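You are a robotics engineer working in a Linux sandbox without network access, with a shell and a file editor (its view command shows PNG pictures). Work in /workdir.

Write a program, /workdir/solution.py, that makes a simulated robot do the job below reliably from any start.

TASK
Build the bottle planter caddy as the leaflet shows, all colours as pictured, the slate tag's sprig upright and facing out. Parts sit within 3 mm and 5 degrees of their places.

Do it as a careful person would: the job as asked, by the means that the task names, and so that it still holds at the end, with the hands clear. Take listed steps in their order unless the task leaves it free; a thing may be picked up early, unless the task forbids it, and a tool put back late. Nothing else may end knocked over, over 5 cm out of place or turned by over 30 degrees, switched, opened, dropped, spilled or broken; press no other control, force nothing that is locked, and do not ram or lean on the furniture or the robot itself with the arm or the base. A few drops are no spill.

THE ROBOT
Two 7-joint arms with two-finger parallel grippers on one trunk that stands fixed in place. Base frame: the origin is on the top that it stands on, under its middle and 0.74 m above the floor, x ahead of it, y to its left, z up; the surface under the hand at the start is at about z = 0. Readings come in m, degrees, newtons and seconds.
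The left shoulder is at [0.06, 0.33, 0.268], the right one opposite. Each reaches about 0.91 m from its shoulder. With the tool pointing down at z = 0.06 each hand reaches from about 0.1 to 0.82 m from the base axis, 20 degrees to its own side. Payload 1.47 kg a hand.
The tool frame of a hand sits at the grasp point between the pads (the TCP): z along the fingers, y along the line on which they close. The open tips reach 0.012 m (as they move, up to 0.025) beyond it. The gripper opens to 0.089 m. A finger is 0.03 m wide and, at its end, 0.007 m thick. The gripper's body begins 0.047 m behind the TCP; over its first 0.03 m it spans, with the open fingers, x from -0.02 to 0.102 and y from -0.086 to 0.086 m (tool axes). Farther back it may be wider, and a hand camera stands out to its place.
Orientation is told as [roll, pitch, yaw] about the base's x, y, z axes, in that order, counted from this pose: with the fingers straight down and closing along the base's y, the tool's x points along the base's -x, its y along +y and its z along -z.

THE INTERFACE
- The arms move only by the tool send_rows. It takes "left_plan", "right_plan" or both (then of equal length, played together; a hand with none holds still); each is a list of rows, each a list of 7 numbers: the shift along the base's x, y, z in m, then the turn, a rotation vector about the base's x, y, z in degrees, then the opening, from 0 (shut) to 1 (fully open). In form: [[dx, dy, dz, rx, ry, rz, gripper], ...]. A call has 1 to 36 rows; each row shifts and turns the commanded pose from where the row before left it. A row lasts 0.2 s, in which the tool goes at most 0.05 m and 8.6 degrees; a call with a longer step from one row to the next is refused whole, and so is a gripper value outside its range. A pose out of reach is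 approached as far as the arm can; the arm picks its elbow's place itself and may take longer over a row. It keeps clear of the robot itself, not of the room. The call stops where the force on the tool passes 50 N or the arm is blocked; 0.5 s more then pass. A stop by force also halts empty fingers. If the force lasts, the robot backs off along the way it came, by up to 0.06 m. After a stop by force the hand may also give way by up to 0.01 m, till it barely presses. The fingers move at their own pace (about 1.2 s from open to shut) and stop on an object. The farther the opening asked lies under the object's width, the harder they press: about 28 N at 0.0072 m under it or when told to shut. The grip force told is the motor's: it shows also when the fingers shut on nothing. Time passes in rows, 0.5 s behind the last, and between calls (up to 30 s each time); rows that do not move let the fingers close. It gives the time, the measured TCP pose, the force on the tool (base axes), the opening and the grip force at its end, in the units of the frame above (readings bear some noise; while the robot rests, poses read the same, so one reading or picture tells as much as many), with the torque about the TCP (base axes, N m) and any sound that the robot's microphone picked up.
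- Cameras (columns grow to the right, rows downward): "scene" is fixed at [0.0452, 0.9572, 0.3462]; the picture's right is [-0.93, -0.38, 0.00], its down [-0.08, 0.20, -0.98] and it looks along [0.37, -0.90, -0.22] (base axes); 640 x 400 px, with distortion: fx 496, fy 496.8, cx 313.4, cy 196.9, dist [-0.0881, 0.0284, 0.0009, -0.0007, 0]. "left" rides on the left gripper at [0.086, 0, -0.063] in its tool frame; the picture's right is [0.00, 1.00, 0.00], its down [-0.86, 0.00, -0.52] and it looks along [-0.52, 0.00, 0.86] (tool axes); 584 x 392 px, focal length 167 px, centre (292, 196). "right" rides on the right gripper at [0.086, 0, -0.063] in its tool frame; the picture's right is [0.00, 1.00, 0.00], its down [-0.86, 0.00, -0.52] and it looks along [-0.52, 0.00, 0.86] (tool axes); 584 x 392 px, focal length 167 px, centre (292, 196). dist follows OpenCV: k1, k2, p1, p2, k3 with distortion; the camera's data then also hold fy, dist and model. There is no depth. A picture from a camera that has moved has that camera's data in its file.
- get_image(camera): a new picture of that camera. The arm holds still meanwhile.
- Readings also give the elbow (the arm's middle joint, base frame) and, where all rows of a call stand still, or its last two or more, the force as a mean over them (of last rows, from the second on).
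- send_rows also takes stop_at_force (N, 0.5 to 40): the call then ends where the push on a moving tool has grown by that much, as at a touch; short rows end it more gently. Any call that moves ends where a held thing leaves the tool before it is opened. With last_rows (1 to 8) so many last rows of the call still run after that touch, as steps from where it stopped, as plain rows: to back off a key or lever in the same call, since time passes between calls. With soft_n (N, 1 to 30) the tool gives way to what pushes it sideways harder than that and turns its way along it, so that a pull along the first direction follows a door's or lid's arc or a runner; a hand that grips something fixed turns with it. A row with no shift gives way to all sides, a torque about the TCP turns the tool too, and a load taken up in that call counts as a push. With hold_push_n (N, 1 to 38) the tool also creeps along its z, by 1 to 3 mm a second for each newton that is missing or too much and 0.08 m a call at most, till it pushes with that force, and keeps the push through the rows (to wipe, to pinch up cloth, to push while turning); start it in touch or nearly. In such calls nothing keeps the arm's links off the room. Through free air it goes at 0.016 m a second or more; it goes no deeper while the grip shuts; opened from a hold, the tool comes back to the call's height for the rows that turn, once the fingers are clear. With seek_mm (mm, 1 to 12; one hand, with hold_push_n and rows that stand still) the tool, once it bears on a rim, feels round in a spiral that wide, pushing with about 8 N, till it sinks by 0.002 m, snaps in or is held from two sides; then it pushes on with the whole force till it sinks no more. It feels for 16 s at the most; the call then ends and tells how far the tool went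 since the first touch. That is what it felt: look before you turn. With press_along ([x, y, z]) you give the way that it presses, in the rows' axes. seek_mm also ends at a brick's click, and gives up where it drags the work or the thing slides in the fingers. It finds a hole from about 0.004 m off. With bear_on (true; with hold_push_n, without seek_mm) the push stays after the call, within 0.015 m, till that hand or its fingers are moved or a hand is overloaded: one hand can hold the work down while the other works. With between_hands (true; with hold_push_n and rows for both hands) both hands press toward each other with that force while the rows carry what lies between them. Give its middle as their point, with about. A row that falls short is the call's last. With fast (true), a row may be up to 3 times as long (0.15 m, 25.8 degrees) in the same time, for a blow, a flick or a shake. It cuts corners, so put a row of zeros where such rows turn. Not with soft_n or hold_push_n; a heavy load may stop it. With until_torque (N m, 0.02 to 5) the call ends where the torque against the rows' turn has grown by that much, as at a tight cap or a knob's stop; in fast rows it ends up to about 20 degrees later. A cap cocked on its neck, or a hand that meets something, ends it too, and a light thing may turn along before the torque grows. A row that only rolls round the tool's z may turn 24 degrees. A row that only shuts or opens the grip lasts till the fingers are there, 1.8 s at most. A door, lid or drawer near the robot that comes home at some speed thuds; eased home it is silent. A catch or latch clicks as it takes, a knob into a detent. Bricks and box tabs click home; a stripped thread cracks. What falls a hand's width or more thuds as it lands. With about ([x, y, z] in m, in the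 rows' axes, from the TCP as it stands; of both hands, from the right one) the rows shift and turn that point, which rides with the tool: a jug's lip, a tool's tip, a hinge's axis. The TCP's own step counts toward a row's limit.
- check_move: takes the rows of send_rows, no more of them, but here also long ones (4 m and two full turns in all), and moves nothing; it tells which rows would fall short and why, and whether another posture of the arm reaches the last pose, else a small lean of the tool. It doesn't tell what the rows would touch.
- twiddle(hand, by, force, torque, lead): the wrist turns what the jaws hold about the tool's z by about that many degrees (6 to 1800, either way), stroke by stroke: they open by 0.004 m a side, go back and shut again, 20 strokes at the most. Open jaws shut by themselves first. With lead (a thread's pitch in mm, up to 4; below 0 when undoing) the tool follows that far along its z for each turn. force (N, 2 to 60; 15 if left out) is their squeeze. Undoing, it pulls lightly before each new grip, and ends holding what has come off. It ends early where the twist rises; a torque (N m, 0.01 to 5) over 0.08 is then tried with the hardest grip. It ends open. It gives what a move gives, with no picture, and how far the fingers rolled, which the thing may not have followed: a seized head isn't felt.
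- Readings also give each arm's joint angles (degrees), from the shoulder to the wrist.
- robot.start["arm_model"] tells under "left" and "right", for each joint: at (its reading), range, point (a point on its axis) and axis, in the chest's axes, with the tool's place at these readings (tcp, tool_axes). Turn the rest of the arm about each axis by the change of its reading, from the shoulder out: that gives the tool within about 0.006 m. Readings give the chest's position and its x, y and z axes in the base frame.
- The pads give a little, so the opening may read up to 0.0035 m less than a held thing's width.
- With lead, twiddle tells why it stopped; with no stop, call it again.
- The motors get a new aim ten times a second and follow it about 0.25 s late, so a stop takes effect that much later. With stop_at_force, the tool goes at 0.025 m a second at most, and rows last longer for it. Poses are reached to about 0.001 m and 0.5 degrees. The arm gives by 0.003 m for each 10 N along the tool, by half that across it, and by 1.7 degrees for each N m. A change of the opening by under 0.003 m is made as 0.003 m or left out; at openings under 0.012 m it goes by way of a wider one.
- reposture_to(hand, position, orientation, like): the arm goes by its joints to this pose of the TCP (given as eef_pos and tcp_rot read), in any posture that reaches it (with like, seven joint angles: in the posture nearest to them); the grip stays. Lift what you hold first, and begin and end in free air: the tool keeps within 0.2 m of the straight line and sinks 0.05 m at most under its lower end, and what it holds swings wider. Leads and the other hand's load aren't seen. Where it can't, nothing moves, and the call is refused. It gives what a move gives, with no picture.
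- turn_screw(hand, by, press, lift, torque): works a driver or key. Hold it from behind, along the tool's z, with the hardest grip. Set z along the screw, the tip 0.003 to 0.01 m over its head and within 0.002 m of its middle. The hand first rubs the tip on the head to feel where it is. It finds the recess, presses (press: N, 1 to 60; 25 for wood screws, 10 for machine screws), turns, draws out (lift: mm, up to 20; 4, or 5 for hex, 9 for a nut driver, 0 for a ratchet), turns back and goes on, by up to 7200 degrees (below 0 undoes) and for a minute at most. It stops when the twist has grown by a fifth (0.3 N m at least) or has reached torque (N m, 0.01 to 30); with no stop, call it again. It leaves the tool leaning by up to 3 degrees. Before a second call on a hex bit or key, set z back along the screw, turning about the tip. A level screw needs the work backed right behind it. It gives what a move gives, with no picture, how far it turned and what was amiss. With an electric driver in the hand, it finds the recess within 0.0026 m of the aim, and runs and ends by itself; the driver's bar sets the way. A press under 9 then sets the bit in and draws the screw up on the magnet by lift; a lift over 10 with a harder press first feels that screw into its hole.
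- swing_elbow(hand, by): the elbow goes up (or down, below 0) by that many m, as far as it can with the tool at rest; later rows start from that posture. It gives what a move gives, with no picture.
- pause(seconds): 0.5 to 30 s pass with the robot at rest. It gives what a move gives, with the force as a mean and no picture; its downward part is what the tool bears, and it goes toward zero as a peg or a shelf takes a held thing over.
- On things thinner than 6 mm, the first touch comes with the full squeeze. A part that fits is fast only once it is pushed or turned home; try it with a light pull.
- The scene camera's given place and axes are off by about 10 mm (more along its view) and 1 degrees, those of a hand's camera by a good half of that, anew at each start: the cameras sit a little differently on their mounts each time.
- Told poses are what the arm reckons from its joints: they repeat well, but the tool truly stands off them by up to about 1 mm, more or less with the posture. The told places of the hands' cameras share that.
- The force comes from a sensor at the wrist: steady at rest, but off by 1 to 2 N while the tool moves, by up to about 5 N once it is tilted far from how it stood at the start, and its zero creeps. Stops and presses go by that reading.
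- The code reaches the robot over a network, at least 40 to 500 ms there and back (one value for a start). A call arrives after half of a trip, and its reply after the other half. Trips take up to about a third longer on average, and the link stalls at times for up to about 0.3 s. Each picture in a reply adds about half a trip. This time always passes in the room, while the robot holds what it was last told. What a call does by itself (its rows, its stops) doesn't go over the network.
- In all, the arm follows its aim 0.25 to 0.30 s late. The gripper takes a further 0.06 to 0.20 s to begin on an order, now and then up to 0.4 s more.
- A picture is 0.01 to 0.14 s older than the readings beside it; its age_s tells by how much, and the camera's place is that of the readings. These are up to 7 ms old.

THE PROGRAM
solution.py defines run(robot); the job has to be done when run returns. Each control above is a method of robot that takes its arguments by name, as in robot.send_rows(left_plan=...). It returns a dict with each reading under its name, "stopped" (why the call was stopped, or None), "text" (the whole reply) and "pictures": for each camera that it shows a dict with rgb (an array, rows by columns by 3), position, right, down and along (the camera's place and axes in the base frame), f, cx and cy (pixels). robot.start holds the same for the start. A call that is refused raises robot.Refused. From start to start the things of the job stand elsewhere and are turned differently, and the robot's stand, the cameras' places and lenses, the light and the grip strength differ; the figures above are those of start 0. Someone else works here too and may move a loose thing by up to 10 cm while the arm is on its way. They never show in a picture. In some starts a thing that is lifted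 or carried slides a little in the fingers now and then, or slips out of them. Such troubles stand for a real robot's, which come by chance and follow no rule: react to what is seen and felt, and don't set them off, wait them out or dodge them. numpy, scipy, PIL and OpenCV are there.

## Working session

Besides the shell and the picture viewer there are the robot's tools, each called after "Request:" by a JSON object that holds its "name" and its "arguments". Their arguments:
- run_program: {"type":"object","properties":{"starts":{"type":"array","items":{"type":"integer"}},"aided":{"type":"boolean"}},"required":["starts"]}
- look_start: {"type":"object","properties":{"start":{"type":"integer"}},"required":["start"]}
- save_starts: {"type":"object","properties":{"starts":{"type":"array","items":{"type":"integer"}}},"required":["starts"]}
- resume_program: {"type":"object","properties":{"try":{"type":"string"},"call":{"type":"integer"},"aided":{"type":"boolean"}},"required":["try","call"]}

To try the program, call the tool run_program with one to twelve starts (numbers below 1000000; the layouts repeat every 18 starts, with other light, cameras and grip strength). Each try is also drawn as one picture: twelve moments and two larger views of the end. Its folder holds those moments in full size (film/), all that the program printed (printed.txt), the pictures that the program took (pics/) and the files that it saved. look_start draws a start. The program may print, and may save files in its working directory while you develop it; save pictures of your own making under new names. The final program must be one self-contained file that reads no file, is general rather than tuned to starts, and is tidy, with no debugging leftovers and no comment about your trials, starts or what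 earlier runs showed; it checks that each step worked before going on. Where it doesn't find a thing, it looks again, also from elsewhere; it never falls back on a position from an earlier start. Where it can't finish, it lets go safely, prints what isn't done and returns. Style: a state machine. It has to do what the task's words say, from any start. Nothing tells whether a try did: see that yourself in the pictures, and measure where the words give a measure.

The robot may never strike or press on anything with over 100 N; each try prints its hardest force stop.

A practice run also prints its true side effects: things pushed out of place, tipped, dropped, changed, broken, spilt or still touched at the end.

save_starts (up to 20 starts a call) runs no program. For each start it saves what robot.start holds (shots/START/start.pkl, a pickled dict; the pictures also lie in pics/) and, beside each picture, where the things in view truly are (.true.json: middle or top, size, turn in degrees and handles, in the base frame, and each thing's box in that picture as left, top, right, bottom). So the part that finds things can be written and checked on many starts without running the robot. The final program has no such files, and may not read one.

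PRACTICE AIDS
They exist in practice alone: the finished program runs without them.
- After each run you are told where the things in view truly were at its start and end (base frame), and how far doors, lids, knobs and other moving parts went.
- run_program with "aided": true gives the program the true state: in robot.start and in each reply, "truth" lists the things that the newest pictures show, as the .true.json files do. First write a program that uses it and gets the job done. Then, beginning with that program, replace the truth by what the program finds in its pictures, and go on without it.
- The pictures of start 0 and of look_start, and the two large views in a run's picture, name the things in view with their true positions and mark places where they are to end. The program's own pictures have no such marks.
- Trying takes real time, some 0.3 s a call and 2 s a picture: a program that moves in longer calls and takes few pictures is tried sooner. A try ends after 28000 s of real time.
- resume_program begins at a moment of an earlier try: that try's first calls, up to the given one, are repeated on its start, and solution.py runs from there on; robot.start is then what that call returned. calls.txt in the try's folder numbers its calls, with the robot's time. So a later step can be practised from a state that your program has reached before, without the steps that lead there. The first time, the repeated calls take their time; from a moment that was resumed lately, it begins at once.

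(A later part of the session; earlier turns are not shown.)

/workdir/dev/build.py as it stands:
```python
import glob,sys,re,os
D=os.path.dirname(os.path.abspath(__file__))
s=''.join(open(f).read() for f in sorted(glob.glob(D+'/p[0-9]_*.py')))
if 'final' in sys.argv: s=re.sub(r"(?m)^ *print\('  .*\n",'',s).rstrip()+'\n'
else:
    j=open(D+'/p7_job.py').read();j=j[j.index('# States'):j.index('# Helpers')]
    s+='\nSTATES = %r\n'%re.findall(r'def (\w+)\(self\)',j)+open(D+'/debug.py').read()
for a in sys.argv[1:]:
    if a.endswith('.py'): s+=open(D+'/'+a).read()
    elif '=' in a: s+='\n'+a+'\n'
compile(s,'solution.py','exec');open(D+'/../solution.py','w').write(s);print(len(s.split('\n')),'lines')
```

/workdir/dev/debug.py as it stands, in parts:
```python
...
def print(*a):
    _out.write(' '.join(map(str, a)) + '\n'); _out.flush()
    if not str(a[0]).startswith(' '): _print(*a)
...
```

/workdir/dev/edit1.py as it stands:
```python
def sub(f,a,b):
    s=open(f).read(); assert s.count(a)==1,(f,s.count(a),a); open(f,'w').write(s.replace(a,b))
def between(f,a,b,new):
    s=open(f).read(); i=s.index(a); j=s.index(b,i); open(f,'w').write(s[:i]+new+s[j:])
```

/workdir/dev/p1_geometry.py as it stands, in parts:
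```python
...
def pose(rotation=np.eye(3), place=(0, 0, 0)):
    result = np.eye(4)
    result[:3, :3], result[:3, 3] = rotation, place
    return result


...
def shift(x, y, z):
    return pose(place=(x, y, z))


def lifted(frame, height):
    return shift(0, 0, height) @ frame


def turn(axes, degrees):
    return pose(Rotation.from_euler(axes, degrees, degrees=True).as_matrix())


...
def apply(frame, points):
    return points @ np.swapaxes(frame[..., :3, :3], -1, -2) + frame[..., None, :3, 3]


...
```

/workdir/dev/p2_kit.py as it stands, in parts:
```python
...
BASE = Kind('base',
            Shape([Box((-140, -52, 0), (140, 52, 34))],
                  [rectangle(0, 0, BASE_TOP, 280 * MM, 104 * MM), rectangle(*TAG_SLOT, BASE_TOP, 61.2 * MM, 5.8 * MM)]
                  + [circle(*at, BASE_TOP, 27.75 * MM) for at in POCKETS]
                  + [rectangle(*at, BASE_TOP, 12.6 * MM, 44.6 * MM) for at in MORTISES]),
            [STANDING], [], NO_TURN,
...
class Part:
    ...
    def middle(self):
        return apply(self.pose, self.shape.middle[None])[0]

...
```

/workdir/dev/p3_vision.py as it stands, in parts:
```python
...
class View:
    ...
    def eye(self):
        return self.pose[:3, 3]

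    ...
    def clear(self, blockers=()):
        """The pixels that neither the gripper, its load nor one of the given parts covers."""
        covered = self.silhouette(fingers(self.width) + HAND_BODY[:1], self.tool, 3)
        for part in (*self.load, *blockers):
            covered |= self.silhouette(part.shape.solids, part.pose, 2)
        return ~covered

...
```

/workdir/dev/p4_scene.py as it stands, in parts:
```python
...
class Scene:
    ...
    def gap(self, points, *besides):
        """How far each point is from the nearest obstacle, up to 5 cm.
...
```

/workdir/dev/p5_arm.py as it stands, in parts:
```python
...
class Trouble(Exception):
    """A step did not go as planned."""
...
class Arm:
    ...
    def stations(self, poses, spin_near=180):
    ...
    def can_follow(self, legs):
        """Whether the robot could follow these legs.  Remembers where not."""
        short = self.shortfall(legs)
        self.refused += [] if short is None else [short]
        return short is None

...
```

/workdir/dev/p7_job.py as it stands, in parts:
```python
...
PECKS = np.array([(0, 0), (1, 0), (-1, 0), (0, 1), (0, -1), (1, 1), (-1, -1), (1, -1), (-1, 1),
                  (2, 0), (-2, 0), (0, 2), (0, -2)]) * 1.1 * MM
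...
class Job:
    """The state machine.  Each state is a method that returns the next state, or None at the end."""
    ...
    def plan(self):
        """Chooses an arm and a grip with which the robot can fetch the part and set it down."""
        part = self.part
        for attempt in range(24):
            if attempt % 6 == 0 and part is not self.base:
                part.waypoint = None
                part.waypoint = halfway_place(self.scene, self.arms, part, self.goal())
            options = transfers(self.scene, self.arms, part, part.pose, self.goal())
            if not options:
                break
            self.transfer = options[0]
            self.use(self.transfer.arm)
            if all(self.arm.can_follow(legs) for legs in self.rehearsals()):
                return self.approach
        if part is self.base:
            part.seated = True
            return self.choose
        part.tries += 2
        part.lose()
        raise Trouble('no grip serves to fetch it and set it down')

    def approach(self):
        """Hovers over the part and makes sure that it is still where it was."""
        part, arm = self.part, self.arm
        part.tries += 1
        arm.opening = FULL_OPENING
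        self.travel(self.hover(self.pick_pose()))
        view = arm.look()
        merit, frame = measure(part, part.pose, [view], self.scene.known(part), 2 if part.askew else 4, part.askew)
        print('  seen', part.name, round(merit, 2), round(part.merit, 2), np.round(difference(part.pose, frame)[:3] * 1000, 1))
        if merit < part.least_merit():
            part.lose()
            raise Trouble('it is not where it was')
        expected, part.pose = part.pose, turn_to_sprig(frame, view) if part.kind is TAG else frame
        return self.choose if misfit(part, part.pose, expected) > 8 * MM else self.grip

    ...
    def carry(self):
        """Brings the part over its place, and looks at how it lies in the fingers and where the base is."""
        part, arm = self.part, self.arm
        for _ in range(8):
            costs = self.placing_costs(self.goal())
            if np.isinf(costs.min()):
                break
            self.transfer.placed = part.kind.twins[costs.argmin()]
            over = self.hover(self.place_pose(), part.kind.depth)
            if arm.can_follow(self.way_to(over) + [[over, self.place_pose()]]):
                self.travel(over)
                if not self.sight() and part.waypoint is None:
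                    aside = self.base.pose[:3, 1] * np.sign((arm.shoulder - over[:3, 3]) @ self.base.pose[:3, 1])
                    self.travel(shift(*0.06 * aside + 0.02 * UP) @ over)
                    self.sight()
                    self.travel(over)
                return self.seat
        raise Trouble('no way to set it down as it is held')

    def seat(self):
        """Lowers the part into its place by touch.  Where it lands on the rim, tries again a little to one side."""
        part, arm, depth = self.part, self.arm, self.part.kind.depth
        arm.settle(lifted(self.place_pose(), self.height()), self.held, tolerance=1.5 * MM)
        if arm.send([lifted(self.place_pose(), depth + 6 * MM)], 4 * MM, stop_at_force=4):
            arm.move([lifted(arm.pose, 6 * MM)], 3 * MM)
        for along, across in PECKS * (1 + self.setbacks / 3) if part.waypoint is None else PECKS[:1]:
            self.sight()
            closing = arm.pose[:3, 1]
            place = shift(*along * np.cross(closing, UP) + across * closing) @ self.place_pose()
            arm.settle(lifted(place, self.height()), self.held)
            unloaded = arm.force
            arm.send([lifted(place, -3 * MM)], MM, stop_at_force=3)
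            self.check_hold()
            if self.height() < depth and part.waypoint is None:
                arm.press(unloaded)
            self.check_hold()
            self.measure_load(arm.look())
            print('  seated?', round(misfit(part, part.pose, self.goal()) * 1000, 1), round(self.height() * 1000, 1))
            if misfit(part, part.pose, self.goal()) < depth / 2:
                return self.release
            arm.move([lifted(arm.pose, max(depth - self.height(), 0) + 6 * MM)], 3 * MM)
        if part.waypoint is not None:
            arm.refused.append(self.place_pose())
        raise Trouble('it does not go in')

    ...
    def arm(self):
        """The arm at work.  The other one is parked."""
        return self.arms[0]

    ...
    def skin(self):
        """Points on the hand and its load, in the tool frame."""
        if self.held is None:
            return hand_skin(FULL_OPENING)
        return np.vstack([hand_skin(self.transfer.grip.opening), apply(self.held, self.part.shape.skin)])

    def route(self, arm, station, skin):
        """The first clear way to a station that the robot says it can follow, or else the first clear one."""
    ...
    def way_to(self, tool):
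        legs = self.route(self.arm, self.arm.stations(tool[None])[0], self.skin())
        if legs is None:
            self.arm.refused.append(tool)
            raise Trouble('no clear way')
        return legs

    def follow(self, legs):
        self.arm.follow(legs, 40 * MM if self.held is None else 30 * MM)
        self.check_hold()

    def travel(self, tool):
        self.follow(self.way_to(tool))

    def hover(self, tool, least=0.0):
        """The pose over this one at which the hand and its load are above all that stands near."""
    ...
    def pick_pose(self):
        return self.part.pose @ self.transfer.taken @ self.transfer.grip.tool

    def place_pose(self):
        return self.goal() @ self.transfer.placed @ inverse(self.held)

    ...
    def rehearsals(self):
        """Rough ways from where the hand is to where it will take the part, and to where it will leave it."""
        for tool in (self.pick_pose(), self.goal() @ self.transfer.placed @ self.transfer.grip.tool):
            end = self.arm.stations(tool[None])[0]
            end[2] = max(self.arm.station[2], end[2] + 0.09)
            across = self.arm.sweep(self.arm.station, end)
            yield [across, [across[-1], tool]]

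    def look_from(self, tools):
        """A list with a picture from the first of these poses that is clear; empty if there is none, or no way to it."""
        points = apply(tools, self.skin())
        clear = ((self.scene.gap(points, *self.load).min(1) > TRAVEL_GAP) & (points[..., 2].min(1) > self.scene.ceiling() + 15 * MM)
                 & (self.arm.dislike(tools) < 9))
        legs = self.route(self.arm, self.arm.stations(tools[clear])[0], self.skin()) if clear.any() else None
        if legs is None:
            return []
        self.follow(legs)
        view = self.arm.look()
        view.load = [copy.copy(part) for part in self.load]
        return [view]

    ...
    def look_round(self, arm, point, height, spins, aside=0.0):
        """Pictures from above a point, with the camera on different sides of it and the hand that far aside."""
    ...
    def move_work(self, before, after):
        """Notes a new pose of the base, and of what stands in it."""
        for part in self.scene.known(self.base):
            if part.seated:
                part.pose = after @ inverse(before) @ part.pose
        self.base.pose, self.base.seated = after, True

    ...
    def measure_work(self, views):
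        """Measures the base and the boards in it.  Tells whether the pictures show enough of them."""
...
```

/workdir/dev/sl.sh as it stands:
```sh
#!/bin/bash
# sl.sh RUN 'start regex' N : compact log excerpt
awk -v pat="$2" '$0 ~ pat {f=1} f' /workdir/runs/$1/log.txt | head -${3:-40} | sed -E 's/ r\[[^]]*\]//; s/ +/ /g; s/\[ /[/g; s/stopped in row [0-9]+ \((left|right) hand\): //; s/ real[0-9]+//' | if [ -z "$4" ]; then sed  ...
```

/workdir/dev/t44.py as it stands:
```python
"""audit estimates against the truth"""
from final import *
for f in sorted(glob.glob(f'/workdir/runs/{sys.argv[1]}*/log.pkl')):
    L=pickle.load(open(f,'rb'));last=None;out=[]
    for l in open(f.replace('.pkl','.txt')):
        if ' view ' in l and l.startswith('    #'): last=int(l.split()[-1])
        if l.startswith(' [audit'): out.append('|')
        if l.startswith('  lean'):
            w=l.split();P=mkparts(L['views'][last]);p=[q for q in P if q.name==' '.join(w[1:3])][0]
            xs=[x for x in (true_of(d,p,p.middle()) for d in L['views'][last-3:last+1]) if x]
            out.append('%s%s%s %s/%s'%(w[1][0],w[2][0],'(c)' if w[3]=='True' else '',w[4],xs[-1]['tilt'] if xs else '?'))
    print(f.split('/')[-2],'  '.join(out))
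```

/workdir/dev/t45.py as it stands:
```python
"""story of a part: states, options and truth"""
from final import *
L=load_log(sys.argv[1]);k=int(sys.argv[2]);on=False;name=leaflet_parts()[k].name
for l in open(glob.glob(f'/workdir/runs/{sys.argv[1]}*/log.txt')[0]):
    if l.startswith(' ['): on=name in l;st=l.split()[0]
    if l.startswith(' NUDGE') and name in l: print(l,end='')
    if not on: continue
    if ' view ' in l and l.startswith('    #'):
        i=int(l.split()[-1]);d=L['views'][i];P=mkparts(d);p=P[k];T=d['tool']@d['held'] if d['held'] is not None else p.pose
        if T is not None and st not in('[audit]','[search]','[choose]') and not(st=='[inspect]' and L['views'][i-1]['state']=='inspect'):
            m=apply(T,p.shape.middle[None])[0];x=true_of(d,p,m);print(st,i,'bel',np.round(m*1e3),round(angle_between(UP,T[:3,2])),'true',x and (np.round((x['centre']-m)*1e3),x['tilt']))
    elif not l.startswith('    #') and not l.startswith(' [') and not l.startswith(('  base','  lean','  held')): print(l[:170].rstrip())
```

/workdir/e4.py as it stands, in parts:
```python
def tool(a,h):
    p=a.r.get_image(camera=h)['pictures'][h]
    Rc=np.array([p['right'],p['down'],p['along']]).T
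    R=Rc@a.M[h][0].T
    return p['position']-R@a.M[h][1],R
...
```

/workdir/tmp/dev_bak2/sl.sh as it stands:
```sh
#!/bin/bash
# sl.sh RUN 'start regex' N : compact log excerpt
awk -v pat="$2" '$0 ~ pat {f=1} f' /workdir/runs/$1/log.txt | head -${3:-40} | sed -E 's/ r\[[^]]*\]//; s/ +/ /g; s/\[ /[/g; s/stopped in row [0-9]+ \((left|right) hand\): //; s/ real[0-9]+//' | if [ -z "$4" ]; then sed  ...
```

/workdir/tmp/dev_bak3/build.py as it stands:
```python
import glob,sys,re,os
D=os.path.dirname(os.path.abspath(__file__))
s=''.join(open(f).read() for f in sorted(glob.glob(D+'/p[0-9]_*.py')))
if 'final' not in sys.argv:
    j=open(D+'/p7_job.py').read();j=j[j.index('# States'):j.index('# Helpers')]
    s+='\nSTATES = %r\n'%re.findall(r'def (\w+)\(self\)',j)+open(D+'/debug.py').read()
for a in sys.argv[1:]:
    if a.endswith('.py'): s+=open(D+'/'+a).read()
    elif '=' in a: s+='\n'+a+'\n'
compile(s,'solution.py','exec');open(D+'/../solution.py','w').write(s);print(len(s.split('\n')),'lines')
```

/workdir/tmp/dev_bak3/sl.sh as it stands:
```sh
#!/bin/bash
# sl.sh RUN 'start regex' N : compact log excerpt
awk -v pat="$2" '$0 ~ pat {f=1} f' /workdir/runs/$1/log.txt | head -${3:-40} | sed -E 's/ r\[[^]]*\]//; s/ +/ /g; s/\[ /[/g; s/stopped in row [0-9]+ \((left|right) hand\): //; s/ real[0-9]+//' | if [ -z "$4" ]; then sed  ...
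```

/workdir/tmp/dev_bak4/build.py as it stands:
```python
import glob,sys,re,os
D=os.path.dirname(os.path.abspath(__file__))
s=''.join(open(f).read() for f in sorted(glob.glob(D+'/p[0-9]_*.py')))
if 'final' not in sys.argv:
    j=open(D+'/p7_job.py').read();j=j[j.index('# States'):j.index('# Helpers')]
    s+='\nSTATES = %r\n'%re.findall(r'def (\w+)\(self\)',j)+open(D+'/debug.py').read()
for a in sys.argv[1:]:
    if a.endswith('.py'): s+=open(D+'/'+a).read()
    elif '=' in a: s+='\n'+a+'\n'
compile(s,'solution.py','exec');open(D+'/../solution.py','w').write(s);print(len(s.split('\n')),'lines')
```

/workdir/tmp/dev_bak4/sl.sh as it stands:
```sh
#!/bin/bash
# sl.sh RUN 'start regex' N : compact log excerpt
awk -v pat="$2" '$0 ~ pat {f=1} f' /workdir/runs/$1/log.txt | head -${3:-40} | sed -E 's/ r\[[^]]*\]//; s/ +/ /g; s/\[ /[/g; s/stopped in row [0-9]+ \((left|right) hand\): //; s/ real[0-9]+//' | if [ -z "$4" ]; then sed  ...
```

```bash
cd /workdir/dev; cat xdrop.py; cat > xmoved.py <<'EOF'

# ---- development only: the belief about the base is put off, as if someone had moved it
_carry = Job.carry
def _carry_moved(self):
    if not hasattr(self, 'rng2'):
        self.rng2 = np.random.default_rng(int(abs(np.sum(self.robot.start['left_eef_pos'])) * 1e5)); self.when = list(self.rng2.choice(MOVED_AT, 2, replace=False))
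    k = self.parts.index(self.part)
    if k in self.when and self.part.waypoint is None:
        self.when.remove(k)
        for _ in range(50):
            a, r, y = self.rng2.uniform(0, 6.3), self.rng2.uniform(.008, .09), self.rng2.uniform(-15, 15) * self.rng2.integers(2)
            new = self.base.pose @ shift(r * np.cos(a), r * np.sin(a), 0) @ turn('z', y)
            if self.scene.gap(lifted(np.eye(4), 0.02)[:3, 3] + apply(new, BASE.shape.skin), *[p for p in self.parts if p.seated], self.part).min() > 0.005: break
        print('MOVED', self.part.name, round(r * 1e3), round(np.degrees(a)), round(y))
        self.move_work(self.base.pose, new)
    return _carry(self)
Job.carry = _carry_moved
EOF
python3 build.py xmoved.py 'MOVED_AT=[1,2,3,4,6,8,10,11,12,13]'
```

```text
# ---- injected drops (development only): DROPS = chance per part index, MOST_DROPS per run
DROPS = {k: 0.3 for k in range(1, 14)}
MOST_DROPS = 99
_plain = Spy.__getattr__
_D = dict(rng=None, due={}, n=0)
def _getattr(s, name):
    call = _plain(s, name)
    if name != 'send_rows': return call
    def send(**k):
        job = s.job
        if _D['rng'] is None: _D['rng'] = np.random.default_rng(int(s.start['pictures']['left']['rgb'].sum()))
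        rng = _D['rng']; i = job.parts.index(job.part)
        if job.held is None or i == 0 or 'soft_n' in k or job.now not in ('grip', 'carry'): return call(**k)
        if i not in _D['due']: _D['due'][i] = rng.integers(1, 32) if rng.random() < DROPS.get(i, 0) and _D['n'] < MOST_DROPS else 1e9
        key = 'left_plan' if 'left_plan' in k else 'right_plan'; rows = [list(r) for r in k[key]]
        if job.now == 'carry' and np.sum(np.array(rows)[:, 2]) < -0.005: _D['due'][i] = min(_D['due'][i], len(rows) - 1) if _D['due'][i] < 1e8 else 1e9
        if _D['due'][i] >= len(rows):
            _D['due'][i] -= len(rows); return call(**k)
        n = int(_D['due'][i]); _D['due'][i] = 1e9; _D['n'] += 1; shut = rows[0][6]
        rows = rows[:n + 4]
        for r in rows[n:]: r[6] = min(1.0, shut + 0.26)
        r = call(**{key: rows}); call(**{key: [[0, 0, 0, 0, 0, 0, rows[-1][6]]] * 3}); r = call(**{key: [[0, 0, 0, 0, 0, 0, shut]]})
        print(' DROP', job.part.name, np.round(r[key[:-5] + '_eef_pos'], 3).tolist())
        return dict(r, stopped='the held thing left the tool')
    return send
Spy.__getattr__ = _getattr
2018 lines
```

Request:
{"name": "run_program", "arguments": {"starts": [70,71,72,73,74,75], "aided": true}}

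```text
start 70: the program ran to its end; ended at 1531 s after 1072 calls; force stops 0; side effects: none; picture: runs/034_start70/film.png
truly, at the start (base frame, m): caddy base middle [0.201, 0.487, 0.017], turned -21.0 degrees; green bottle cup middle [0.063, 0.643, 0.035], turned -172.0 degrees; green bottle neck middle [0.549, 0.792, 0.04], turned 113.0 degrees; green succulent middle [0.401, 0.299, 0.031], turned -119.0 degrees; amber bottle cup middle [0.444, 0.715, 0.035], turned -89.0 degrees; amber bottle neck middle [0.275, 0.836, 0.04], turned -178.0 degrees; purple succulent middle [0.225, 0.299, 0.031], turned 24.0 degrees; blue bottle cup middle [0.212, 0.672, 0.035], turned 19.0 degrees; blue bottle neck middle [0.399, 0.899, 0.04], turned -158.0 degrees; yellow succulent middle [0.161, 0.144, 0.031], turned -32.0 degrees; end board middle [0.365, 0.2, 0.115], turned 0.0 degrees; end board middle [0.435, 0.2, 0.115], turned 0.0 degrees; handle bar middle [0.408, 0.511, 0.019], turned 89.0 degrees; engraved slate tag middle [0.295, 0.2, 0.037], turned -90.0 degrees; green lantern pane middle [0.392, 0.092, 0.071], turned -90.0 degrees; blue lantern pane middle [0.342, 0.092, 0.071], turned -90.0 degrees
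truly, at the end (base frame, m): caddy base middle [0.192, 0.531, 0.017], turned 6.0 degrees; green bottle cup middle [0.122, 0.533, 0.049], turned 104.0 degrees; green bottle neck middle [0.122, 0.533, 0.071], turned 59.0 degrees; green succulent middle [0.122, 0.533, 0.111], turned -42.0 degrees; amber bottle cup middle [0.192, 0.539, 0.049], turned -133.0 degrees; amber bottle neck middle [0.192, 0.539, 0.071], turned 159.0 degrees; purple succulent middle [0.192, 0.539, 0.111], turned 69.0 degrees; blue bottle cup middle [0.261, 0.545, 0.049], turned -169.0 degrees; blue bottle neck middle [0.26, 0.546, 0.071], turned -169.0 degrees; yellow succulent middle [0.263, 0.543, 0.111], turned 145.0 degrees; end board middle [0.339, 0.2, 0.036], turned -179.0 degrees; end board middle [0.071, 0.519, 0.117], turned -174.0 degrees; handle bar middle [0.408, 0.511, 0.019], turned 89.0 degrees; engraved slate tag middle [0.196, 0.492, 0.039], turned 6.0 degrees; amber lantern pane middle [0.292, 0.092, 0.071], turned -90.0 degrees; blue lantern pane middle [0.342, 0.092, 0.071], turned -90.0 degrees
MOVED blue cup 63 289 0
blue cup: the base has moved
amber neck: it is not where it was
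MOVED right end board 85 142 -4
right end board: the left hand did not arrive (out of reach)
right end board: the left hand did not arrive (out of reach)
right end board: the left hand did not arrive (out of reach)
right end board: it does not go in
right end board: it does not go in
right end board: it does not go in
right end board: it does not go in
right end board: it does not go in
right end board: the left hand did not arrive (out of reach)
right end board: the left hand did not arrive (out of reach)
right end board: the left hand did not arrive (out of reach)
right end board: it does not go in
right end board: it does not go in
right end board: it does not go in
right end board: it does not go in
right end board: it does not go in
right end board: no grip serves to fetch it and set it down
Not done: right end board, handle.
sim 1530.9 MB 593 cpu 319 real 1401 views 202

start 71: the program ran to its end; ended at 1265 s after 828 calls; force stops 0; side effects: none; picture: runs/034_start71/film.png
truly, at the start (base frame, m): caddy base middle [0.31, 0.21, 0.017], turned -90.0 degrees; green bottle cup middle [0.576, 0.578, 0.035], turned -122.0 degrees; green bottle neck middle [0.193, 0.373, 0.04], turned -54.0 degrees; green succulent middle [0.526, -0.087, 0.031], turned 142.0 degrees; amber bottle cup middle [0.119, 0.466, 0.035], turned 170.0 degrees; amber bottle neck middle [0.402, 0.582, 0.04], turned 9.0 degrees; blue bottle cup middle [0.279, 0.624, 0.035], turned -117.0 degrees; blue bottle neck middle [0.376, 0.402, 0.04], turned 104.0 degrees; yellow succulent middle [0.205, 0.089, 0.031], turned -146.0 degrees; end board middle [0.353, -0.089, 0.115], turned -2.0 degrees; end board middle [0.423, -0.091, 0.115], turned -2.0 degrees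; handle bar middle [0.449, 0.193, 0.019], turned 101.0 degrees; engraved slate tag middle [0.283, -0.086, 0.037], turned -92.0 degrees; red lantern pane middle [0.442, -0.208, 0.071], turned -90.0 degrees; green lantern pane middle [0.392, -0.208, 0.071], turned -90.0 degrees; end board rack middle [0.353, -0.089, 0.015], turned -92.0 degrees
truly, at the end (base frame, m): caddy base middle [0.31, 0.21, 0.017], turned -90.0 degrees; green bottle cup middle [0.318, 0.28, 0.049], turned -163.0 degrees; green bottle neck middle [0.318, 0.28, 0.072], turned -104.0 degrees; green succulent middle [0.318, 0.28, 0.111], turned 173.0 degrees; amber bottle cup middle [0.318, 0.21, 0.049], turned 51.0 degrees; amber bottle neck middle [0.318, 0.21, 0.071], turned -61.0 degrees; purple succulent middle [0.318, 0.209, 0.111], turned -119.0 degrees; blue bottle cup middle [0.318, 0.14, 0.049], turned 153.0 degrees; blue bottle neck middle [0.318, 0.14, 0.072], turned 53.0 degrees; yellow succulent middle [0.317, 0.14, 0.111], turned -126.0 degrees; end board middle [0.31, 0.332, 0.117], turned -90.0 degrees; end board middle [0.31, 0.088, 0.117], turned 90.0 degrees; handle bar middle [0.31, 0.21, 0.207], turned 90.0 degrees; engraved slate tag middle [0.271, 0.21, 0.039], turned -90.0 degrees
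truly, parts that move: door lever turns from 0 (shut) to 40 (open) degrees: -0 at the start, -0 to -0 on the way, -0 at the end
MOVED slate tag 48 23 0
slate tag: the base has moved
MOVED left end board 13 45 0
left end board: the base has moved
The caddy is built.
sim 1264.6 MB 602 cpu 117 real 1075 views 166

start 72: the program ran to its end; ended at 1210 s after 769 calls; force stops 0; side effects: none; picture: runs/034_start72/film.png
truly, at the start (base frame, m): caddy base middle [0.314, 0.068, 0.017], turned 83.0 degrees; green bottle cup middle [0.458, 0.424, 0.035], turned -175.0 degrees; green bottle neck middle [0.528, 0.295, 0.04], turned -98.0 degrees; green succulent middle [0.582, -0.26, 0.031], turned -115.0 degrees; amber bottle cup middle [0.463, 0.197, 0.035], turned 173.0 degrees; amber bottle neck middle [0.211, 0.331, 0.04], turned -123.0 degrees; purple succulent middle [0.198, -0.203, 0.031], turned -116.0 degrees; blue bottle cup middle [0.122, 0.239, 0.035], turned -94.0 degrees; blue bottle neck middle [0.344, 0.406, 0.04], turned -176.0 degrees; yellow succulent middle [0.383, -0.163, 0.031], turned -94.0 degrees; end board middle [0.365, -0.3, 0.115], turned 0.0 degrees; end board middle [0.435, -0.3, 0.115], turned 0.0 degrees; handle bar middle [0.465, -0.032, 0.019], turned -81.0 degrees; engraved slate tag middle [0.295, -0.3, 0.037], turned -90.0 degrees; blue lantern pane middle [0.342, -0.408, 0.071], turned -90.0 degrees; green lantern pane middle [0.392, -0.408, 0.071], turned -90.0 degrees
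truly, at the end (base frame, m): caddy base middle [0.314, 0.068, 0.017], turned 83.0 degrees; green bottle cup middle [0.297, -0.001, 0.049], turned 118.0 degrees; green bottle neck middle [0.297, -0.001, 0.072], turned 15.0 degrees; green succulent middle [0.297, 0.0, 0.111], turned -72.0 degrees; amber bottle cup middle [0.306, 0.069, 0.049], turned 57.0 degrees; amber bottle neck middle [0.306, 0.069, 0.071], turned 170.0 degrees; purple succulent middle [0.306, 0.069, 0.111], turned -93.0 degrees; blue bottle cup middle [0.314, 0.139, 0.049], turned 9.0 degrees; blue bottle neck middle [0.315, 0.139, 0.071], turned 127.0 degrees; yellow succulent middle [0.315, 0.14, 0.111], turned -60.0 degrees; end board middle [0.328, 0.19, 0.117], turned 83.0 degrees; end board middle [0.299, -0.053, 0.117], turned 83.0 degrees; handle bar middle [0.313, 0.069, 0.207], turned -97.0 degrees; engraved slate tag middle [0.353, 0.064, 0.039], turned 83.0 degrees
truly, parts that move: door lever turns from 0 (shut) to 40 (open) degrees: -0 at the start, -0 to -0 on the way, -0 at the end
MOVED amber cup 64 220 0
amber cup: the base has moved
MOVED green neck 25 244 -6
green neck: the base has moved
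The caddy is built.
sim 1209.5 MB 594 cpu 153 real 1092 views 154

start 73: the program ran to its end; ended at 1219 s after 949 calls; force stops 0; side effects: none; picture: runs/034_start73/film.png
truly, at the start (base frame, m): caddy base middle [0.294, 0.026, 0.017], turned -91.0 degrees; green bottle cup middle [0.092, 0.148, 0.035], turned 61.0 degrees; green bottle neck middle [0.298, 0.398, 0.04], turned -25.0 degrees; green succulent middle [0.344, -0.184, 0.031], turned 89.0 degrees; amber bottle cup middle [0.187, 0.106, 0.035], turned 171.0 degrees; amber bottle neck middle [0.201, 0.338, 0.04], turned 23.0 degrees; purple succulent middle [0.151, -0.018, 0.031], turned 43.0 degrees; blue bottle cup middle [0.381, 0.212, 0.035], turned -85.0 degrees; blue bottle neck middle [0.5, 0.343, 0.04], turned -155.0 degrees; yellow succulent middle [0.179, -0.139, 0.031], turned -78.0 degrees; end board middle [0.365, -0.3, 0.115], turned 0.0 degrees; end board middle [0.435, -0.3, 0.115], turned 0.0 degrees; handle bar middle [0.412, -0.026, 0.019], turned -93.0 degrees; engraved slate tag middle [0.295, -0.3, 0.037], turned -90.0 degrees; planter leaflet middle [0.614, 0.016, 0.133], turned -93.0 degrees; handle rest middle [0.412, -0.026, 0.006], turned -93.0 degrees
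truly, at the end (base frame, m): caddy base middle [0.294, 0.026, 0.017], turned -91.0 degrees; green bottle neck middle [0.303, 0.096, 0.071], turned -85.0 degrees; green succulent middle [0.303, 0.096, 0.111], turned 108.0 degrees; amber bottle neck middle [0.301, 0.026, 0.072], turned -37.0 degrees; purple succulent middle [0.301, 0.026, 0.111], turned -119.0 degrees; blue bottle cup middle [0.3, -0.045, 0.049], turned -115.0 degrees; blue bottle neck middle [0.301, -0.045, 0.072], turned 144.0 degrees; yellow succulent middle [0.301, -0.045, 0.111], turned -110.0 degrees; end board middle [0.291, -0.096, 0.117], turned 89.0 degrees; end board middle [0.296, 0.148, 0.117], turned 89.0 degrees; handle bar middle [0.294, 0.026, 0.207], turned -91.0 degrees; engraved slate tag middle [0.254, 0.028, 0.039], turned -91.0 degrees
truly, parts that move: door lever turns from 0 (shut) to 40 (open) degrees: -0 at the start, -0 to -0 on the way, -0 at the end
MOVED purple succulent 26 236 0
purple succulent: the base has moved
yellow succulent: it leans
MOVED slate tag 41 276 14
slate tag: the base has moved
The caddy is built.
sim 1218.8 MB 607 cpu 156 real 1108 views 201

start 74: the program ran to its end; ended at 1283 s after 933 calls; force stops 0; side effects: none; picture: runs/034_start74/film.png
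truly, at the start (base frame, m): caddy base middle [0.277, 0.054, 0.017], turned -97.0 degrees; green bottle cup middle [0.253, 0.265, 0.035], turned -93.0 degrees; green bottle neck middle [0.381, 0.317, 0.04], turned -85.0 degrees; green succulent middle [0.107, 0.033, 0.031], turned 116.0 degrees; amber bottle cup middle [0.487, 0.391, 0.035], turned 157.0 degrees; amber bottle neck middle [0.225, 0.441, 0.04], turned 78.0 degrees; purple succulent middle [0.418, -0.131, 0.031], turned 94.0 degrees; blue bottle cup middle [0.138, 0.249, 0.035], turned -118.0 degrees; blue bottle neck middle [0.3, 0.461, 0.04], turned -100.0 degrees; yellow succulent middle [0.044, -0.096, 0.031], turned 34.0 degrees; end board middle [0.331, -0.237, 0.115], turned -2.0 degrees; end board middle [0.401, -0.239, 0.115], turned -2.0 degrees; handle bar middle [0.428, 0.079, 0.019], turned -92.0 degrees; engraved slate tag middle [0.261, -0.235, 0.037], turned -92.0 degrees; planter leaflet middle [0.576, 0.071, 0.133], turned -90.0 degrees; handle rest middle [0.428, 0.079, 0.006], turned -92.0 degrees
truly, at the end (base frame, m): caddy base middle [0.277, 0.054, 0.017], turned -97.0 degrees; green bottle cup middle [0.293, 0.123, 0.049], turned 161.0 degrees; green bottle neck middle [0.292, 0.123, 0.071], turned 28.0 degrees; green succulent middle [0.292, 0.123, 0.111], turned 158.0 degrees; amber bottle cup middle [0.285, 0.053, 0.049], turned 100.0 degrees; amber bottle neck middle [0.285, 0.053, 0.071], turned -18.0 degrees; purple succulent middle [0.285, 0.053, 0.111], turned 98.0 degrees; blue bottle cup middle [0.277, -0.017, 0.049], turned -144.0 degrees; blue bottle neck middle [0.277, -0.017, 0.071], turned 173.0 degrees; yellow succulent middle [0.276, -0.017, 0.111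], turned 16.0 degrees; end board middle [0.262, -0.068, 0.117], turned 83.0 degrees; end board middle [0.291, 0.175, 0.117], turned 83.0 degrees; handle bar middle [0.277, 0.054, 0.207], turned -97.0 degrees; engraved slate tag middle [0.238, 0.058, 0.039], turned -97.0 degrees
truly, parts that move: door lever turns from 0 (shut) to 40 (open) degrees: -0 at the start, -0 to -0 on the way, -0 at the end
MOVED green cup 87 193 10
green cup: the base has moved
MOVED green neck 28 186 -9
green neck: the base has moved
yellow succulent: no clear way
yellow succulent: no clear way
yellow succulent: no clear way
yellow succulent: no clear way
The caddy is built.
sim 1282.7 MB 595 cpu 172 real 1140 views 186

start 75: the program ran to its end; ended at 1169 s after 778 calls; force stops 0; side effects: none; picture: runs/034_start75/film.png
truly, at the start (base frame, m): caddy base middle [0.275, 0.034, 0.017], turned -88.0 degrees; green bottle cup middle [0.234, 0.456, 0.035], turned -172.0 degrees; green bottle neck middle [0.483, 0.358, 0.04], turned 83.0 degrees; green succulent middle [0.394, -0.137, 0.031], turned 153.0 degrees; amber bottle cup middle [0.376, 0.503, 0.035], turned 172.0 degrees; amber bottle neck middle [0.148, 0.202, 0.04], turned 59.0 degrees; purple succulent middle [0.143, -0.053, 0.031], turned 61.0 degrees; blue bottle cup middle [0.359, 0.257, 0.035], turned 93.0 degrees; blue bottle neck middle [0.208, 0.291, 0.04], turned -135.0 degrees; yellow succulent middle [0.586, -0.213, 0.031], turned -42.0 degrees; end board middle [0.315, -0.25, 0.115], turned 0.0 degrees; end board middle [0.385, -0.25, 0.115], turned 0.0 degrees; handle bar middle [0.406, 0.062, 0.019], turned -83.0 degrees; engraved slate tag middle [0.245, -0.25, 0.037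], turned -90.0 degrees; red lantern pane middle [0.392, -0.358, 0.071], turned -90.0 degrees; green lantern pane middle [0.342, -0.358, 0.071], turned -90.0 degrees
truly, at the end (base frame, m): caddy base middle [0.275, 0.034, 0.017], turned -88.0 degrees; green bottle cup middle [0.28, 0.104, 0.049], turned 109.0 degrees; green bottle neck middle [0.28, 0.104, 0.072], turned 35.0 degrees; green succulent middle [0.28, 0.104, 0.111], turned 165.0 degrees; amber bottle cup middle [0.283, 0.034, 0.049], turned -86.0 degrees; amber bottle neck middle [0.283, 0.033, 0.072], turned 60.0 degrees; purple succulent middle [0.283, 0.033, 0.111], turned 92.0 degrees; blue bottle cup middle [0.285, -0.036, 0.049], turned -127.0 degrees; blue bottle neck middle [0.285, -0.036, 0.072], turned 178.0 degrees; yellow succulent middle [0.285, -0.036, 0.111], turned -1.0 degrees; end board middle [0.271, 0.156, 0.117], turned 92.0 degrees; end board middle [0.278, -0.088, 0.117], turned 92.0 degrees; handle bar middle [0.275, 0.035, 0.207], turned -88.0 degrees; engraved slate tag middle [0.235, 0.033, 0.039], turned -88.0 degrees
truly, parts that move: door lever turns from 0 (shut) to 40 (open) degrees: -0 at the start, -0 to -0 on the way, -0 at the end
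MOVED amber cup 25 232 11
amber cup: the base has moved
MOVED blue cup 59 185 -4
blue cup: the base has moved
The caddy is built.
sim 1168.6 MB 601 cpu 121 real 1009 views 152
```

```bash
cd /workdir/dev; python3 final.py 034; python3 t44.py 034 | cut -c1-250;  W=150 ./sl.sh 034_start70 'MOVED right' 75 | grep -v check
```

```text
034_start70 c3.4/0 c0.3/0 c4.1/0 n3.2/1 n0.4/0 n5.5/1 s3.0/1 s0.7/1 s2.5/16 t2.5/0 e7.2/0
034_start71 c0.1/0 c0.1/0 c0.2/0 n0.1/0 n0.1/0 n0.2/0 s0.2/1 s0.8/1 s1.2/1 t0.1/0 e0.2/0 e0.3/0 h0.4/0
034_start72 c0.6/0 c0.3/0 c0.5/0 n0.6/0 n0.4/1 n1.1/1 s0.3/1 s0.7/1 s1.8/1 t0.8/0 e0.5/0 e0.7/0 h0.7/0
034_start73 c0.8/0 c1.9/0 c1.6/0 n1.1/0 n1.8/1 n1.2/0 s1.5/1 s2.2/1 s1.5/1 t1.8/0 e1.6/0 e2.1/0 h2.4/0
034_start74 c0.5/0 c0.3/0 c0.6/0 n1.5/0 n0.5/0 n0.7/0 s1.8/1 s0.8/1 s1.8/1 t0.7/0 e0.8/0 e2.1/0 h1.5/0
034_start75 c1.1/0 c0.3/0 c0.4/0 n1.2/0 n1.2/2 n0.4/1 s1.4/1 s1.2/3 s0.6/1 t1.2/0 e0.9/0 e1.1/0 h1.4/0
034_start70 |  gn 1.0/1  an 0.6/0  bn 1.0/1  |  gs 3.1/1  ps 1.4/1  ys 2.9/3
034_start71 |  gn 0.3/0  an 0.8/0  bn 0.3/0  |  gs 1.0/1  ps 2.2/1  ys 1.3/1  |  gs 0.5/1  ps 3.7/1  ys 1.7/1  |  gs 1.3/1  ps 2.8/1  ys 1.3/1
034_start72 |  gn 0.4/0  an 1.3/1  bn 1.2/1  |  gs 3.3/1  ps 2.1/0  ys 2.4/1
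034_start73 |  gn 0.2/1  an 0.7/1  bn 0.2/0  |  gn(c) 1.3/1  an(c) 1.5/1  bn 0.3/0  |  gs 3.6/1  ps 0.3/1  ys 5.2/2  |  gn(c) 0.8/1  an(c) 2.4/1  bn 0.5/0  |  gs 2.7/1  ps 2.5/1  ys 1.6/1  |  gs 1.8/1  ps 3.3/1  ys 2.8/1
034_start74 |  gn 0.7/0  an 0.4/0  bn 0.8/1  |  gn(c) 0.8/0  an(c) 2.4/0  bn 1.0/0  |  gn(c) 0.8/0  an(c) 3.7/0  bn 0.8/0  |  gn(c) 2.1/0  an(c) 1.0/0  bn 0.9/0  |  gn(c) 2.1/0  an(c) 2.9/0  bn 0.6/0  |  gs 2.7/1  ps 1.7/1  ys 2.0/1
034_start75 |  gn 0.4/0  an 2.1/2  bn 1.5/2  |  gs 1.5/1  ps 1.9/2  ys 1.8/1
MOVED right end board 85 142 -4
 [carry] right end board t1016
 #723 t1018 l n2 d[0. 0. 40.] g0 -> p[364.1 201.4 316.2] w12.2 F[0.2 0.2 -1. ] 
 #724 t1022 l n15 d[-121.2 378.4 0.4] g0 -> p[242.6 579.2 318.5] w12.2 F[0.8 0.1 2. ] 
 #725 reposture_to l -> p[242.8 579.6 318.6] 
 #726 reposture_to l -> p[242.5 579.4 319.1] 
 #727 t1025 l n2 d[0.4 0.4 -43. ] g0 -> p[242.9 581.9 285. ] w12.2 F[-3. 1.2 16.2] 
 #728 t1026 l n2 d[0. -2.1 31.6] g0 -> p[242.9 577.5 307.6] w12.2 F[0.1 0.5 -1. ] 
right end board: the left hand did not arrive (out of reach)
 [recover] right end board t1026
 #729 t1028 l n4 d[-0.2 -0.3 35. ] g0 -> p[242.7 577. 342.6] w12.2 F[0.4 0.1 -1.3] 
 [carry] right end board t1028
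 #733 t1034 l n26 d[0.1 1.5 0. ] g0 -> p[242.9 580.1 342.3] w12.2 F[0. 0.4 -1.1] 
 #734 reposture_to l -> p[242.8 579.8 342.6] 
 #735 reposture_to l -> p[242.6 580.2 343.2] 
 #736 t1038 l n3 d[0.2 -1.7 -67.1] g0 -> p[243. 580.5 285. ] w12.2 F[-2.7 0.6 15.1] 
 #737 t1039 l n2 d[-0.2 -2. 57.6] g0 -> p[242.7 575.8 332.6] w12.2 F[0.4 0.2 -1.4] 
right end board: the left hand did not arrive (out of reach)
 [recover] right end board t1039
 #738 t1040 l n4 d[0.1 -0.1 35. ] g0 -> p[242.6 575.8 367.9] w12.2 F[0. 0.2 -1. ] 
 [carry] right end board t1040
 #742 t1041 l n1 d[0.2 2.7 0. ] g0 -> p[243. 578.6 368.8] w12.2 F[0.1 -0.1 -0.9] 
 #743 t1043 l n4 d[-0.2 -0.1 -92.7] g0 -> p[243.2 581.1 284.3] w12.2 F[-2.6 0.8 15.6] 
 #744 t1044 l n3 d[-0.4 -2.6 83.6] g0 -> p[242.4 575.9 358.8] w12.2 F[0.3 0.6 -1.3] 
right end board: the left hand did not arrive (out of reach)
 [recover] right end board t1044
 #745 t1045 l n4 d[0.1 -0.1 35. ] g0 -> p[242.6 576.1 394.2] w12.2 F[0.6 0.3 -0.8] 
 [carry] right end board t1045
 #749 t1050 l n16 d[195.1 -376. 0. ] g0 -> p[437.2 199.9 393.9] w12.2 F[0.2 0.2 -1.2] 
 #750 reposture_to l -> p[437.1 199.2 394.4] 
 #751 t1052 l n4 d[0.6 0.9 -118.4] g0 -> p[437.7 200.4 276.1] w12.2 F[0.4 0.2 -1.1] 
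 #752 view 146
 held right end board [81 82 82 79 75 71 70 70 81] 0 [0.4 0.2 -0.2 0. 0.4 0.1]
 [seat] right end board t1052
 #753 t1054 l n1 d[0.5 -1.3 -0. ] g0 F5 -> p[438. 199.2 275.6] w12.2 F[0.1 0.1 -1.1] 
 #754 t1058 l n16 d[-0.1 0.1 -61.2] g0 F4 -> p[438. 199.3 214.9] w12.2 F[0.2 -0.1 -1.1] 
 #755 view 147
 held right end board [84 82 82 78 75 76 77 77 80] 0 [0.2 -0.3 -0.3 0.1 0.3 0. ]
 #756 t1059 l n1 d[-0.3 0.1 0. ] g0 F5 -> p[438. 199.3 215.1] w12.2 F[0.3 0.2 -1.1] 
 #757 t1060 l n1 d[-0.3 0.1 -0.1] g0 F5 -> p[438. 199.3 215.1] w12.2 F[0.2 0.5 -1.2] 
 #758 t1060 l n1 d[-0.3 0.1 -0.1] g0 F5 -> p[437.6 200.1 214.8] w12.2 F[0.4 0.2 -1. ] 
 #759 t1061 l n1 d[0.1 -0.9 0.1] g0 F5 -> p[437.1 199.2 214.7] w12.2 F[0.3 0.3 -1.4] 
 #760 t1064 l n30 d[0.6 0. -29.4] g0 F3 -> p[437.9 198.7 206.5] w12.2 F[0.4 0.3 -0.3] touch; the commanded pose now lies on the row's line, as fa
 #761 view 148
 held right end board [83 80 80 75 76 73 75 76 83] 0 [0.2 0.1 -0.1 0. 0.4 0. ]
 seated? 18.1 18.0
 #762 t1066 l n3 d[0. 0. 8.] g0 -> p[437.3 198.9 214.9] w12.2 F[0.2 0.1 -1.3] 
right end board: it does not go in
 [recover] right end board t1066
 #763 t1068 l n7 d[0.2 0. 61. ] g0 -> p[437.1 198.6 275.1] w12.2 F[0.2 0. -1.4] 
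 [carry] right end board t1068
 #767 t1074 l n26 d[0.5 3.7 0.7] g0 -> p[437.8 201.2 276.3] w12.2 F[0.3 0.2 -1.3] 
 #768 reposture_to l -> p[437.6 201.3 276.8] 
 #769 view 149
 held right end board [83 75 78 76 72 70 66 69 78] 0 [0.7 -0.6 -0.2 0.2 0.5 0. ]
 [seat] right end board t1075
 #770 t1080 l n16 d[0.2 0.9 -62.4] g0 F4 -> p[437.8 202.1 214.2] w12.2 F[0.3 -0.1 -1.1] 
 #771 view 150
 held right end board [78 68 75 69 71 67 70 69 75] 0 [0.5 -0.2 -0. 0.1 0.4 0. ]
 #772 t1081 l n1 d[-0.1 0.2 0. ] g0 F5 -> p[437.7 203.4 213.9] w12.2 F[0.5 0.1 -1.1] 
```

```bash
cd /workdir/dev; W=170 ./sl.sh 034_start74 '.plan. yellow succ' 60 | grep -v check; python3 t45.py 034_start73 9 | cut -c1-170
```

```text
 [plan] yellow succulent t793
 #587 t799 l n5 d[0. 0. 187.2] g89 -> p[284.5 52.6 379.6] w88.7 F[0.8 -1. -0.1] 
 #588 t804 l n20 d[-199.3 566.2 0.4] g89 -> p[85.3 618.6 379.8] w88.7 F[0.6 -0.6 0.2] 
 #589 reposture_to l -> p[85.1 618.4 380.3] 
 #590 reposture_to l -> p[85. 618.1 380.4] 
 #591 reposture_to l -> p[85.2 618.1 380.5] 
 #592 t809 l n5 d[15.7 180. -0.5] g89 -> p[100.7 798.6 380.7] w88.7 F[0.6 -0.7 0.3] 
 #593 reposture_to l -> p[101.1 798.1 380.8] 
 #594 t812 r n5 d[-15.6 180. -0. ] g89 -> p[85.2 -617.6 379.1] w88.7 F[-0.7 -0.5 -0.3] 
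 option right 2.9 open 0.066 [[235.0, 94.0, 64.0, 166.0, 0.0, 0.0], [381.0, 55.0, 141.0, 178.0, 0.0, 0.0]]
 [approach] yellow succulent t812
yellow succulent: no clear way
 [recover] yellow succulent t812
 #597 t816 r n2 d[0. 0. 10.] g89 -> p[85.1 -618.1 389.6] w88.7 F[-0.7 -0.4 -0.8] 
 [choose] yellow succulent t816
 [audit] yellow succulent t816
 #599 t821 r n24 d[190.7 672. 0. ] g89 -> p[275.7 53.6 389.5] w88.7 F[-0.2 -0.5 -0.2] 
 #600 reposture_to r -> p[275.4 54.3 389. ] 
 #601 t824 r n5 d[0.4 -0.4 -189. ] g89 -> p[275.5 52.9 200.8] w88.7 F[-1.2 -0.8 0. ] 
 #602 reposture_to r -> p[275.4 52.8 200.4] 
 #603 reposture_to r -> p[275.5 52.7 200.5] 
 #604 reposture_to r -> p[275.5 52.7 200.9] 
 #605 view 123
 #607 t831 r n9 d[0.3 1.2 0. ] g89 -> p[275.5 53.7 200.5] w88.7 F[-0.9 -0.4 -0.2] 
 #608 view 124
 #610 t834 r n9 d[0.3 0.2 0. ] g89 -> p[275.7 53.4 200.3] w88.7 F[-1. -0.7 -0.3] 
 #611 view 125
 #613 t837 r n9 d[0.1 0.5 0. ] g89 -> p[275.2 54.5 200.4] w88.7 F[-1.1 -0.6 -0.1] 
 #614 view 126
 #616 t840 r n9 d[0.6 -0.6 0. ] g89 -> p[276.2 53.9 200.5] w88.7 F[-1. -0.6 -0.1] 
 #617 view 127
 #619 t843 r n9 d[-0.4 0. 0. ] g89 -> p[276.4 54. 200.3] w88.7 F[-0.9 -0.5 -0.2] 
 #620 view 128
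 base 0.78 [-0.1 0.2 0.3 -0. -0. 0.1]
 lean green neck True 0.8
 lean amber neck True 2.4
 lean blue neck False 1.0
 [choose] yellow succulent t843
 [plan] yellow succulent t843
 option right 2.7 open 0.066 [[235.0, 94.0, 64.0, 336.0, 0.0, 0.0], [381.0, 55.0, 141.0, 238.0, 0.0, 0.0]]
 [approach] yellow succulent t843
yellow succulent: no clear way
 [recover] yellow succulent t843
 #623 t850 r n2 d[0. 0. 10.] g89 -> p[276.6 53.8 210.9] w88.7 F[-0.9 -0.6 -0.3] 
 [choose] yellow succulent t850
 [audit] yellow succulent t850
 #625 t851 r n1 d[-0.9 0.3 0. ] g89 -> p[275.4 53.2 210.2] w88.7 F[-0.7 -0.4 -0.6] 
 #626 t852 r n1 d[0.3 0.9 -10.2] g89 -> p[275.4 54.4 200.4] w88.7 F[-0.9 -0.4 -0.4] 
  option left 2.5 open 0.066 [[485.0, -76.0, 62.0, 316.0, -0.0, -0.0], [445.0, -57.0, 141.0, 316.0, -0.0, 0.0]]
[approach] 112 bel [ 179. -140.   31.] 1 true (array([ 0.,  1., -0.]), 0)
  seen yellow succulent 0.35 0.42 [-0.2  1.1  0.1]
[grip] 113 bel [ 179. -139.   31.] 0 true (array([ 0.,  0., -0.]), 0)
[carry] 114 bel [301. -44. 157.] 0 true (array([ 0.,  0., -0.]), 1)
[seat] 115 bel [300. -45. 148.] 0 true (array([-0., -0., -0.]), 1)
[seat] 116 bel [300. -45. 111.] 0 true (array([-0.,  0., -0.]), 1)
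  seated? 1.0 0.5
[verify] 117 bel [300. -44. 111.] 0 true (array([-0., -1.,  0.]), 2)
  check yellow succulent 1 1.7 0.62 0.43
  option left 1.1 open 0.066 [[445.0, -57.0, 141.0, 116.0, -0.0, 0.0], [588.0, -61.0, 60.0, 111.0, 0.0, 0.0]]
[approach] 124 bel [301. -44. 111.] 0 true (array([-1., -1.,  0.]), 2)
  seen yellow succulent 0.22 0.42 [0.3 1.  0.2]
[grip] 125 bel [301. -44. 111.] 1 true (array([-1., -1., -0.]), 2)
[carry] 126 bel [ 343. -185.  130.] 0 true (array([-1., -1., -0.]), 0)
[seat] 127 bel [ 345. -185.   68.] 0 true (array([-1., -1.,  1.]), 0)
[seat] 128 bel [ 344. -186.   30.] 0 true (array([-1., -1.,  1.]), 0)
  seated? 1.0 0.3
[inspect] 129 bel [ 344. -186.   30.] 0 true (array([-1., -1.,  1.]), 0)
  relocate yellow succulent 0.42 [(0.33, [342, -188, 33], 0, False), (0.27, [342, -188, 33], 1, True)]
  option right 1.8 open 0.066 [[315.0, 27.0, 63.0, 314.0, -0.0, -0.0], [372.0, 50.0, 141.0, 249.0, 0.0, 0.0]]
[approach] 141 bel [ 343. -189.   33.] 0 true (array([ 0.,  2., -2.]), 0)
  seen yellow succulent 0.38 0.42 [-0.3  0.4 -0. ]
[grip] 142 bel [ 342. -188.   33.] 1 true (array([ 1.,  0., -2.]), 0)
[carry] 143 bel [301. -46. 157.] 0 true (array([ 0.,  0., -2.]), 1)
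[seat] 144 bel [300. -46. 148.] 0 true (array([ 1.,  0., -2.]), 1)
[seat] 145 bel [300. -45. 114.] 1 true (array([ 1.,  0., -3.]), 1)
  seated? 2.9 2.6
[verify] 146 bel [301. -46. 111.] 0 true (array([-1.,  1.,  0.]), 1)
  check yellow succulent 1 0.7 0.6 0.55
```

```bash
cd /workdir/dev; cat > e3.py <<'EOF'
from edit1 import *
sub('p7_job.py','''        legs = self.route(self.arm, self.arm.stations(tool[None])[0], self.skin())
        if legs is None:
            self.arm.refused.append(tool)
            raise Trouble('no clear way')
        return legs
''','''        """The legs of a clear way to a pose.  If there is none, the pose is remembered as one to avoid."""
        legs = self.route(self.arm, self.arm.stations(tool[None])[0], self.skin())
        self.arm.refused += [tool] if legs is None else []
        return legs
''')
sub('p7_job.py','''        self.follow(self.way_to(tool))
''','''        legs = self.way_to(tool)
        if legs is None:
            raise Trouble('no clear way')
        self.follow(legs)
''')
sub('p7_job.py','''            if all(self.arm.can_follow(legs) for legs in self.rehearsals()):
''','''            if self.way_to(self.hover(self.pick_pose())) is not None and all(map(self.arm.can_follow, self.rehearsals())):
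''')
sub('p7_job.py','''        part, arm = self.part, self.arm
        for _ in range(8):
''','''        part, arm = self.part, self.arm
        if self.setbacks and part.waypoint is None:
            self.measure_work(self.look_round(arm, self.base.middle(), 0.25, (90, 180, 270), aside=0.05))
        for _ in range(8):
''')
sub('p7_job.py','''            if arm.can_follow(self.way_to(over) + [[over, self.place_pose()]]):
                self.travel(over)
''','''            legs = self.way_to(over)
            if legs is not None and arm.can_follow(legs + [[over, self.place_pose()]]):
                self.follow(legs)
''')
sub('p7_job.py','PECKS * (1 + self.setbacks / 3) if part.waypoint is None else PECKS[:1]:','PECKS * (1 + self.setbacks % 3 / 3):')
sub('p7_job.py','''        legs = self.route(self.arm, self.arm.stations(tools[clear])[0], self.skin()) if clear.any() else None
''','''        legs = self.way_to(tools[clear][0]) if clear.any() else None
''')
EOF
python3 e3.py; python3 build.py xdrop.py 'MOST_DROPS=3' 'DROPS={k:.22 for k in range(1,14)}'; grep -n "def hover" -A10 p7_job.py
```

```text
2035 lines
370:    def hover(self, tool, least=0.0):
371-        """The pose over this one at which the hand and its load are above all that stands near."""
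372-        points = apply(tool, self.skin())
373-        start = max(least + 15 * MM, self.scene.ceiling() + 15 * MM - points[:, 2].min())
374-        for height in start + np.arange(0, 0.25, 5 * MM):
375-            if self.scene.gap(points + height * UP, *self.load).min() > 12 * MM and (
376-                    self.held is not None or points[:, 2].min() + height > self.part.top() + 25 * MM):
377-                break
378-        return self.arm.within_reach(lifted(tool, height)[None])[0]
379-
380-    def rise(self):
```

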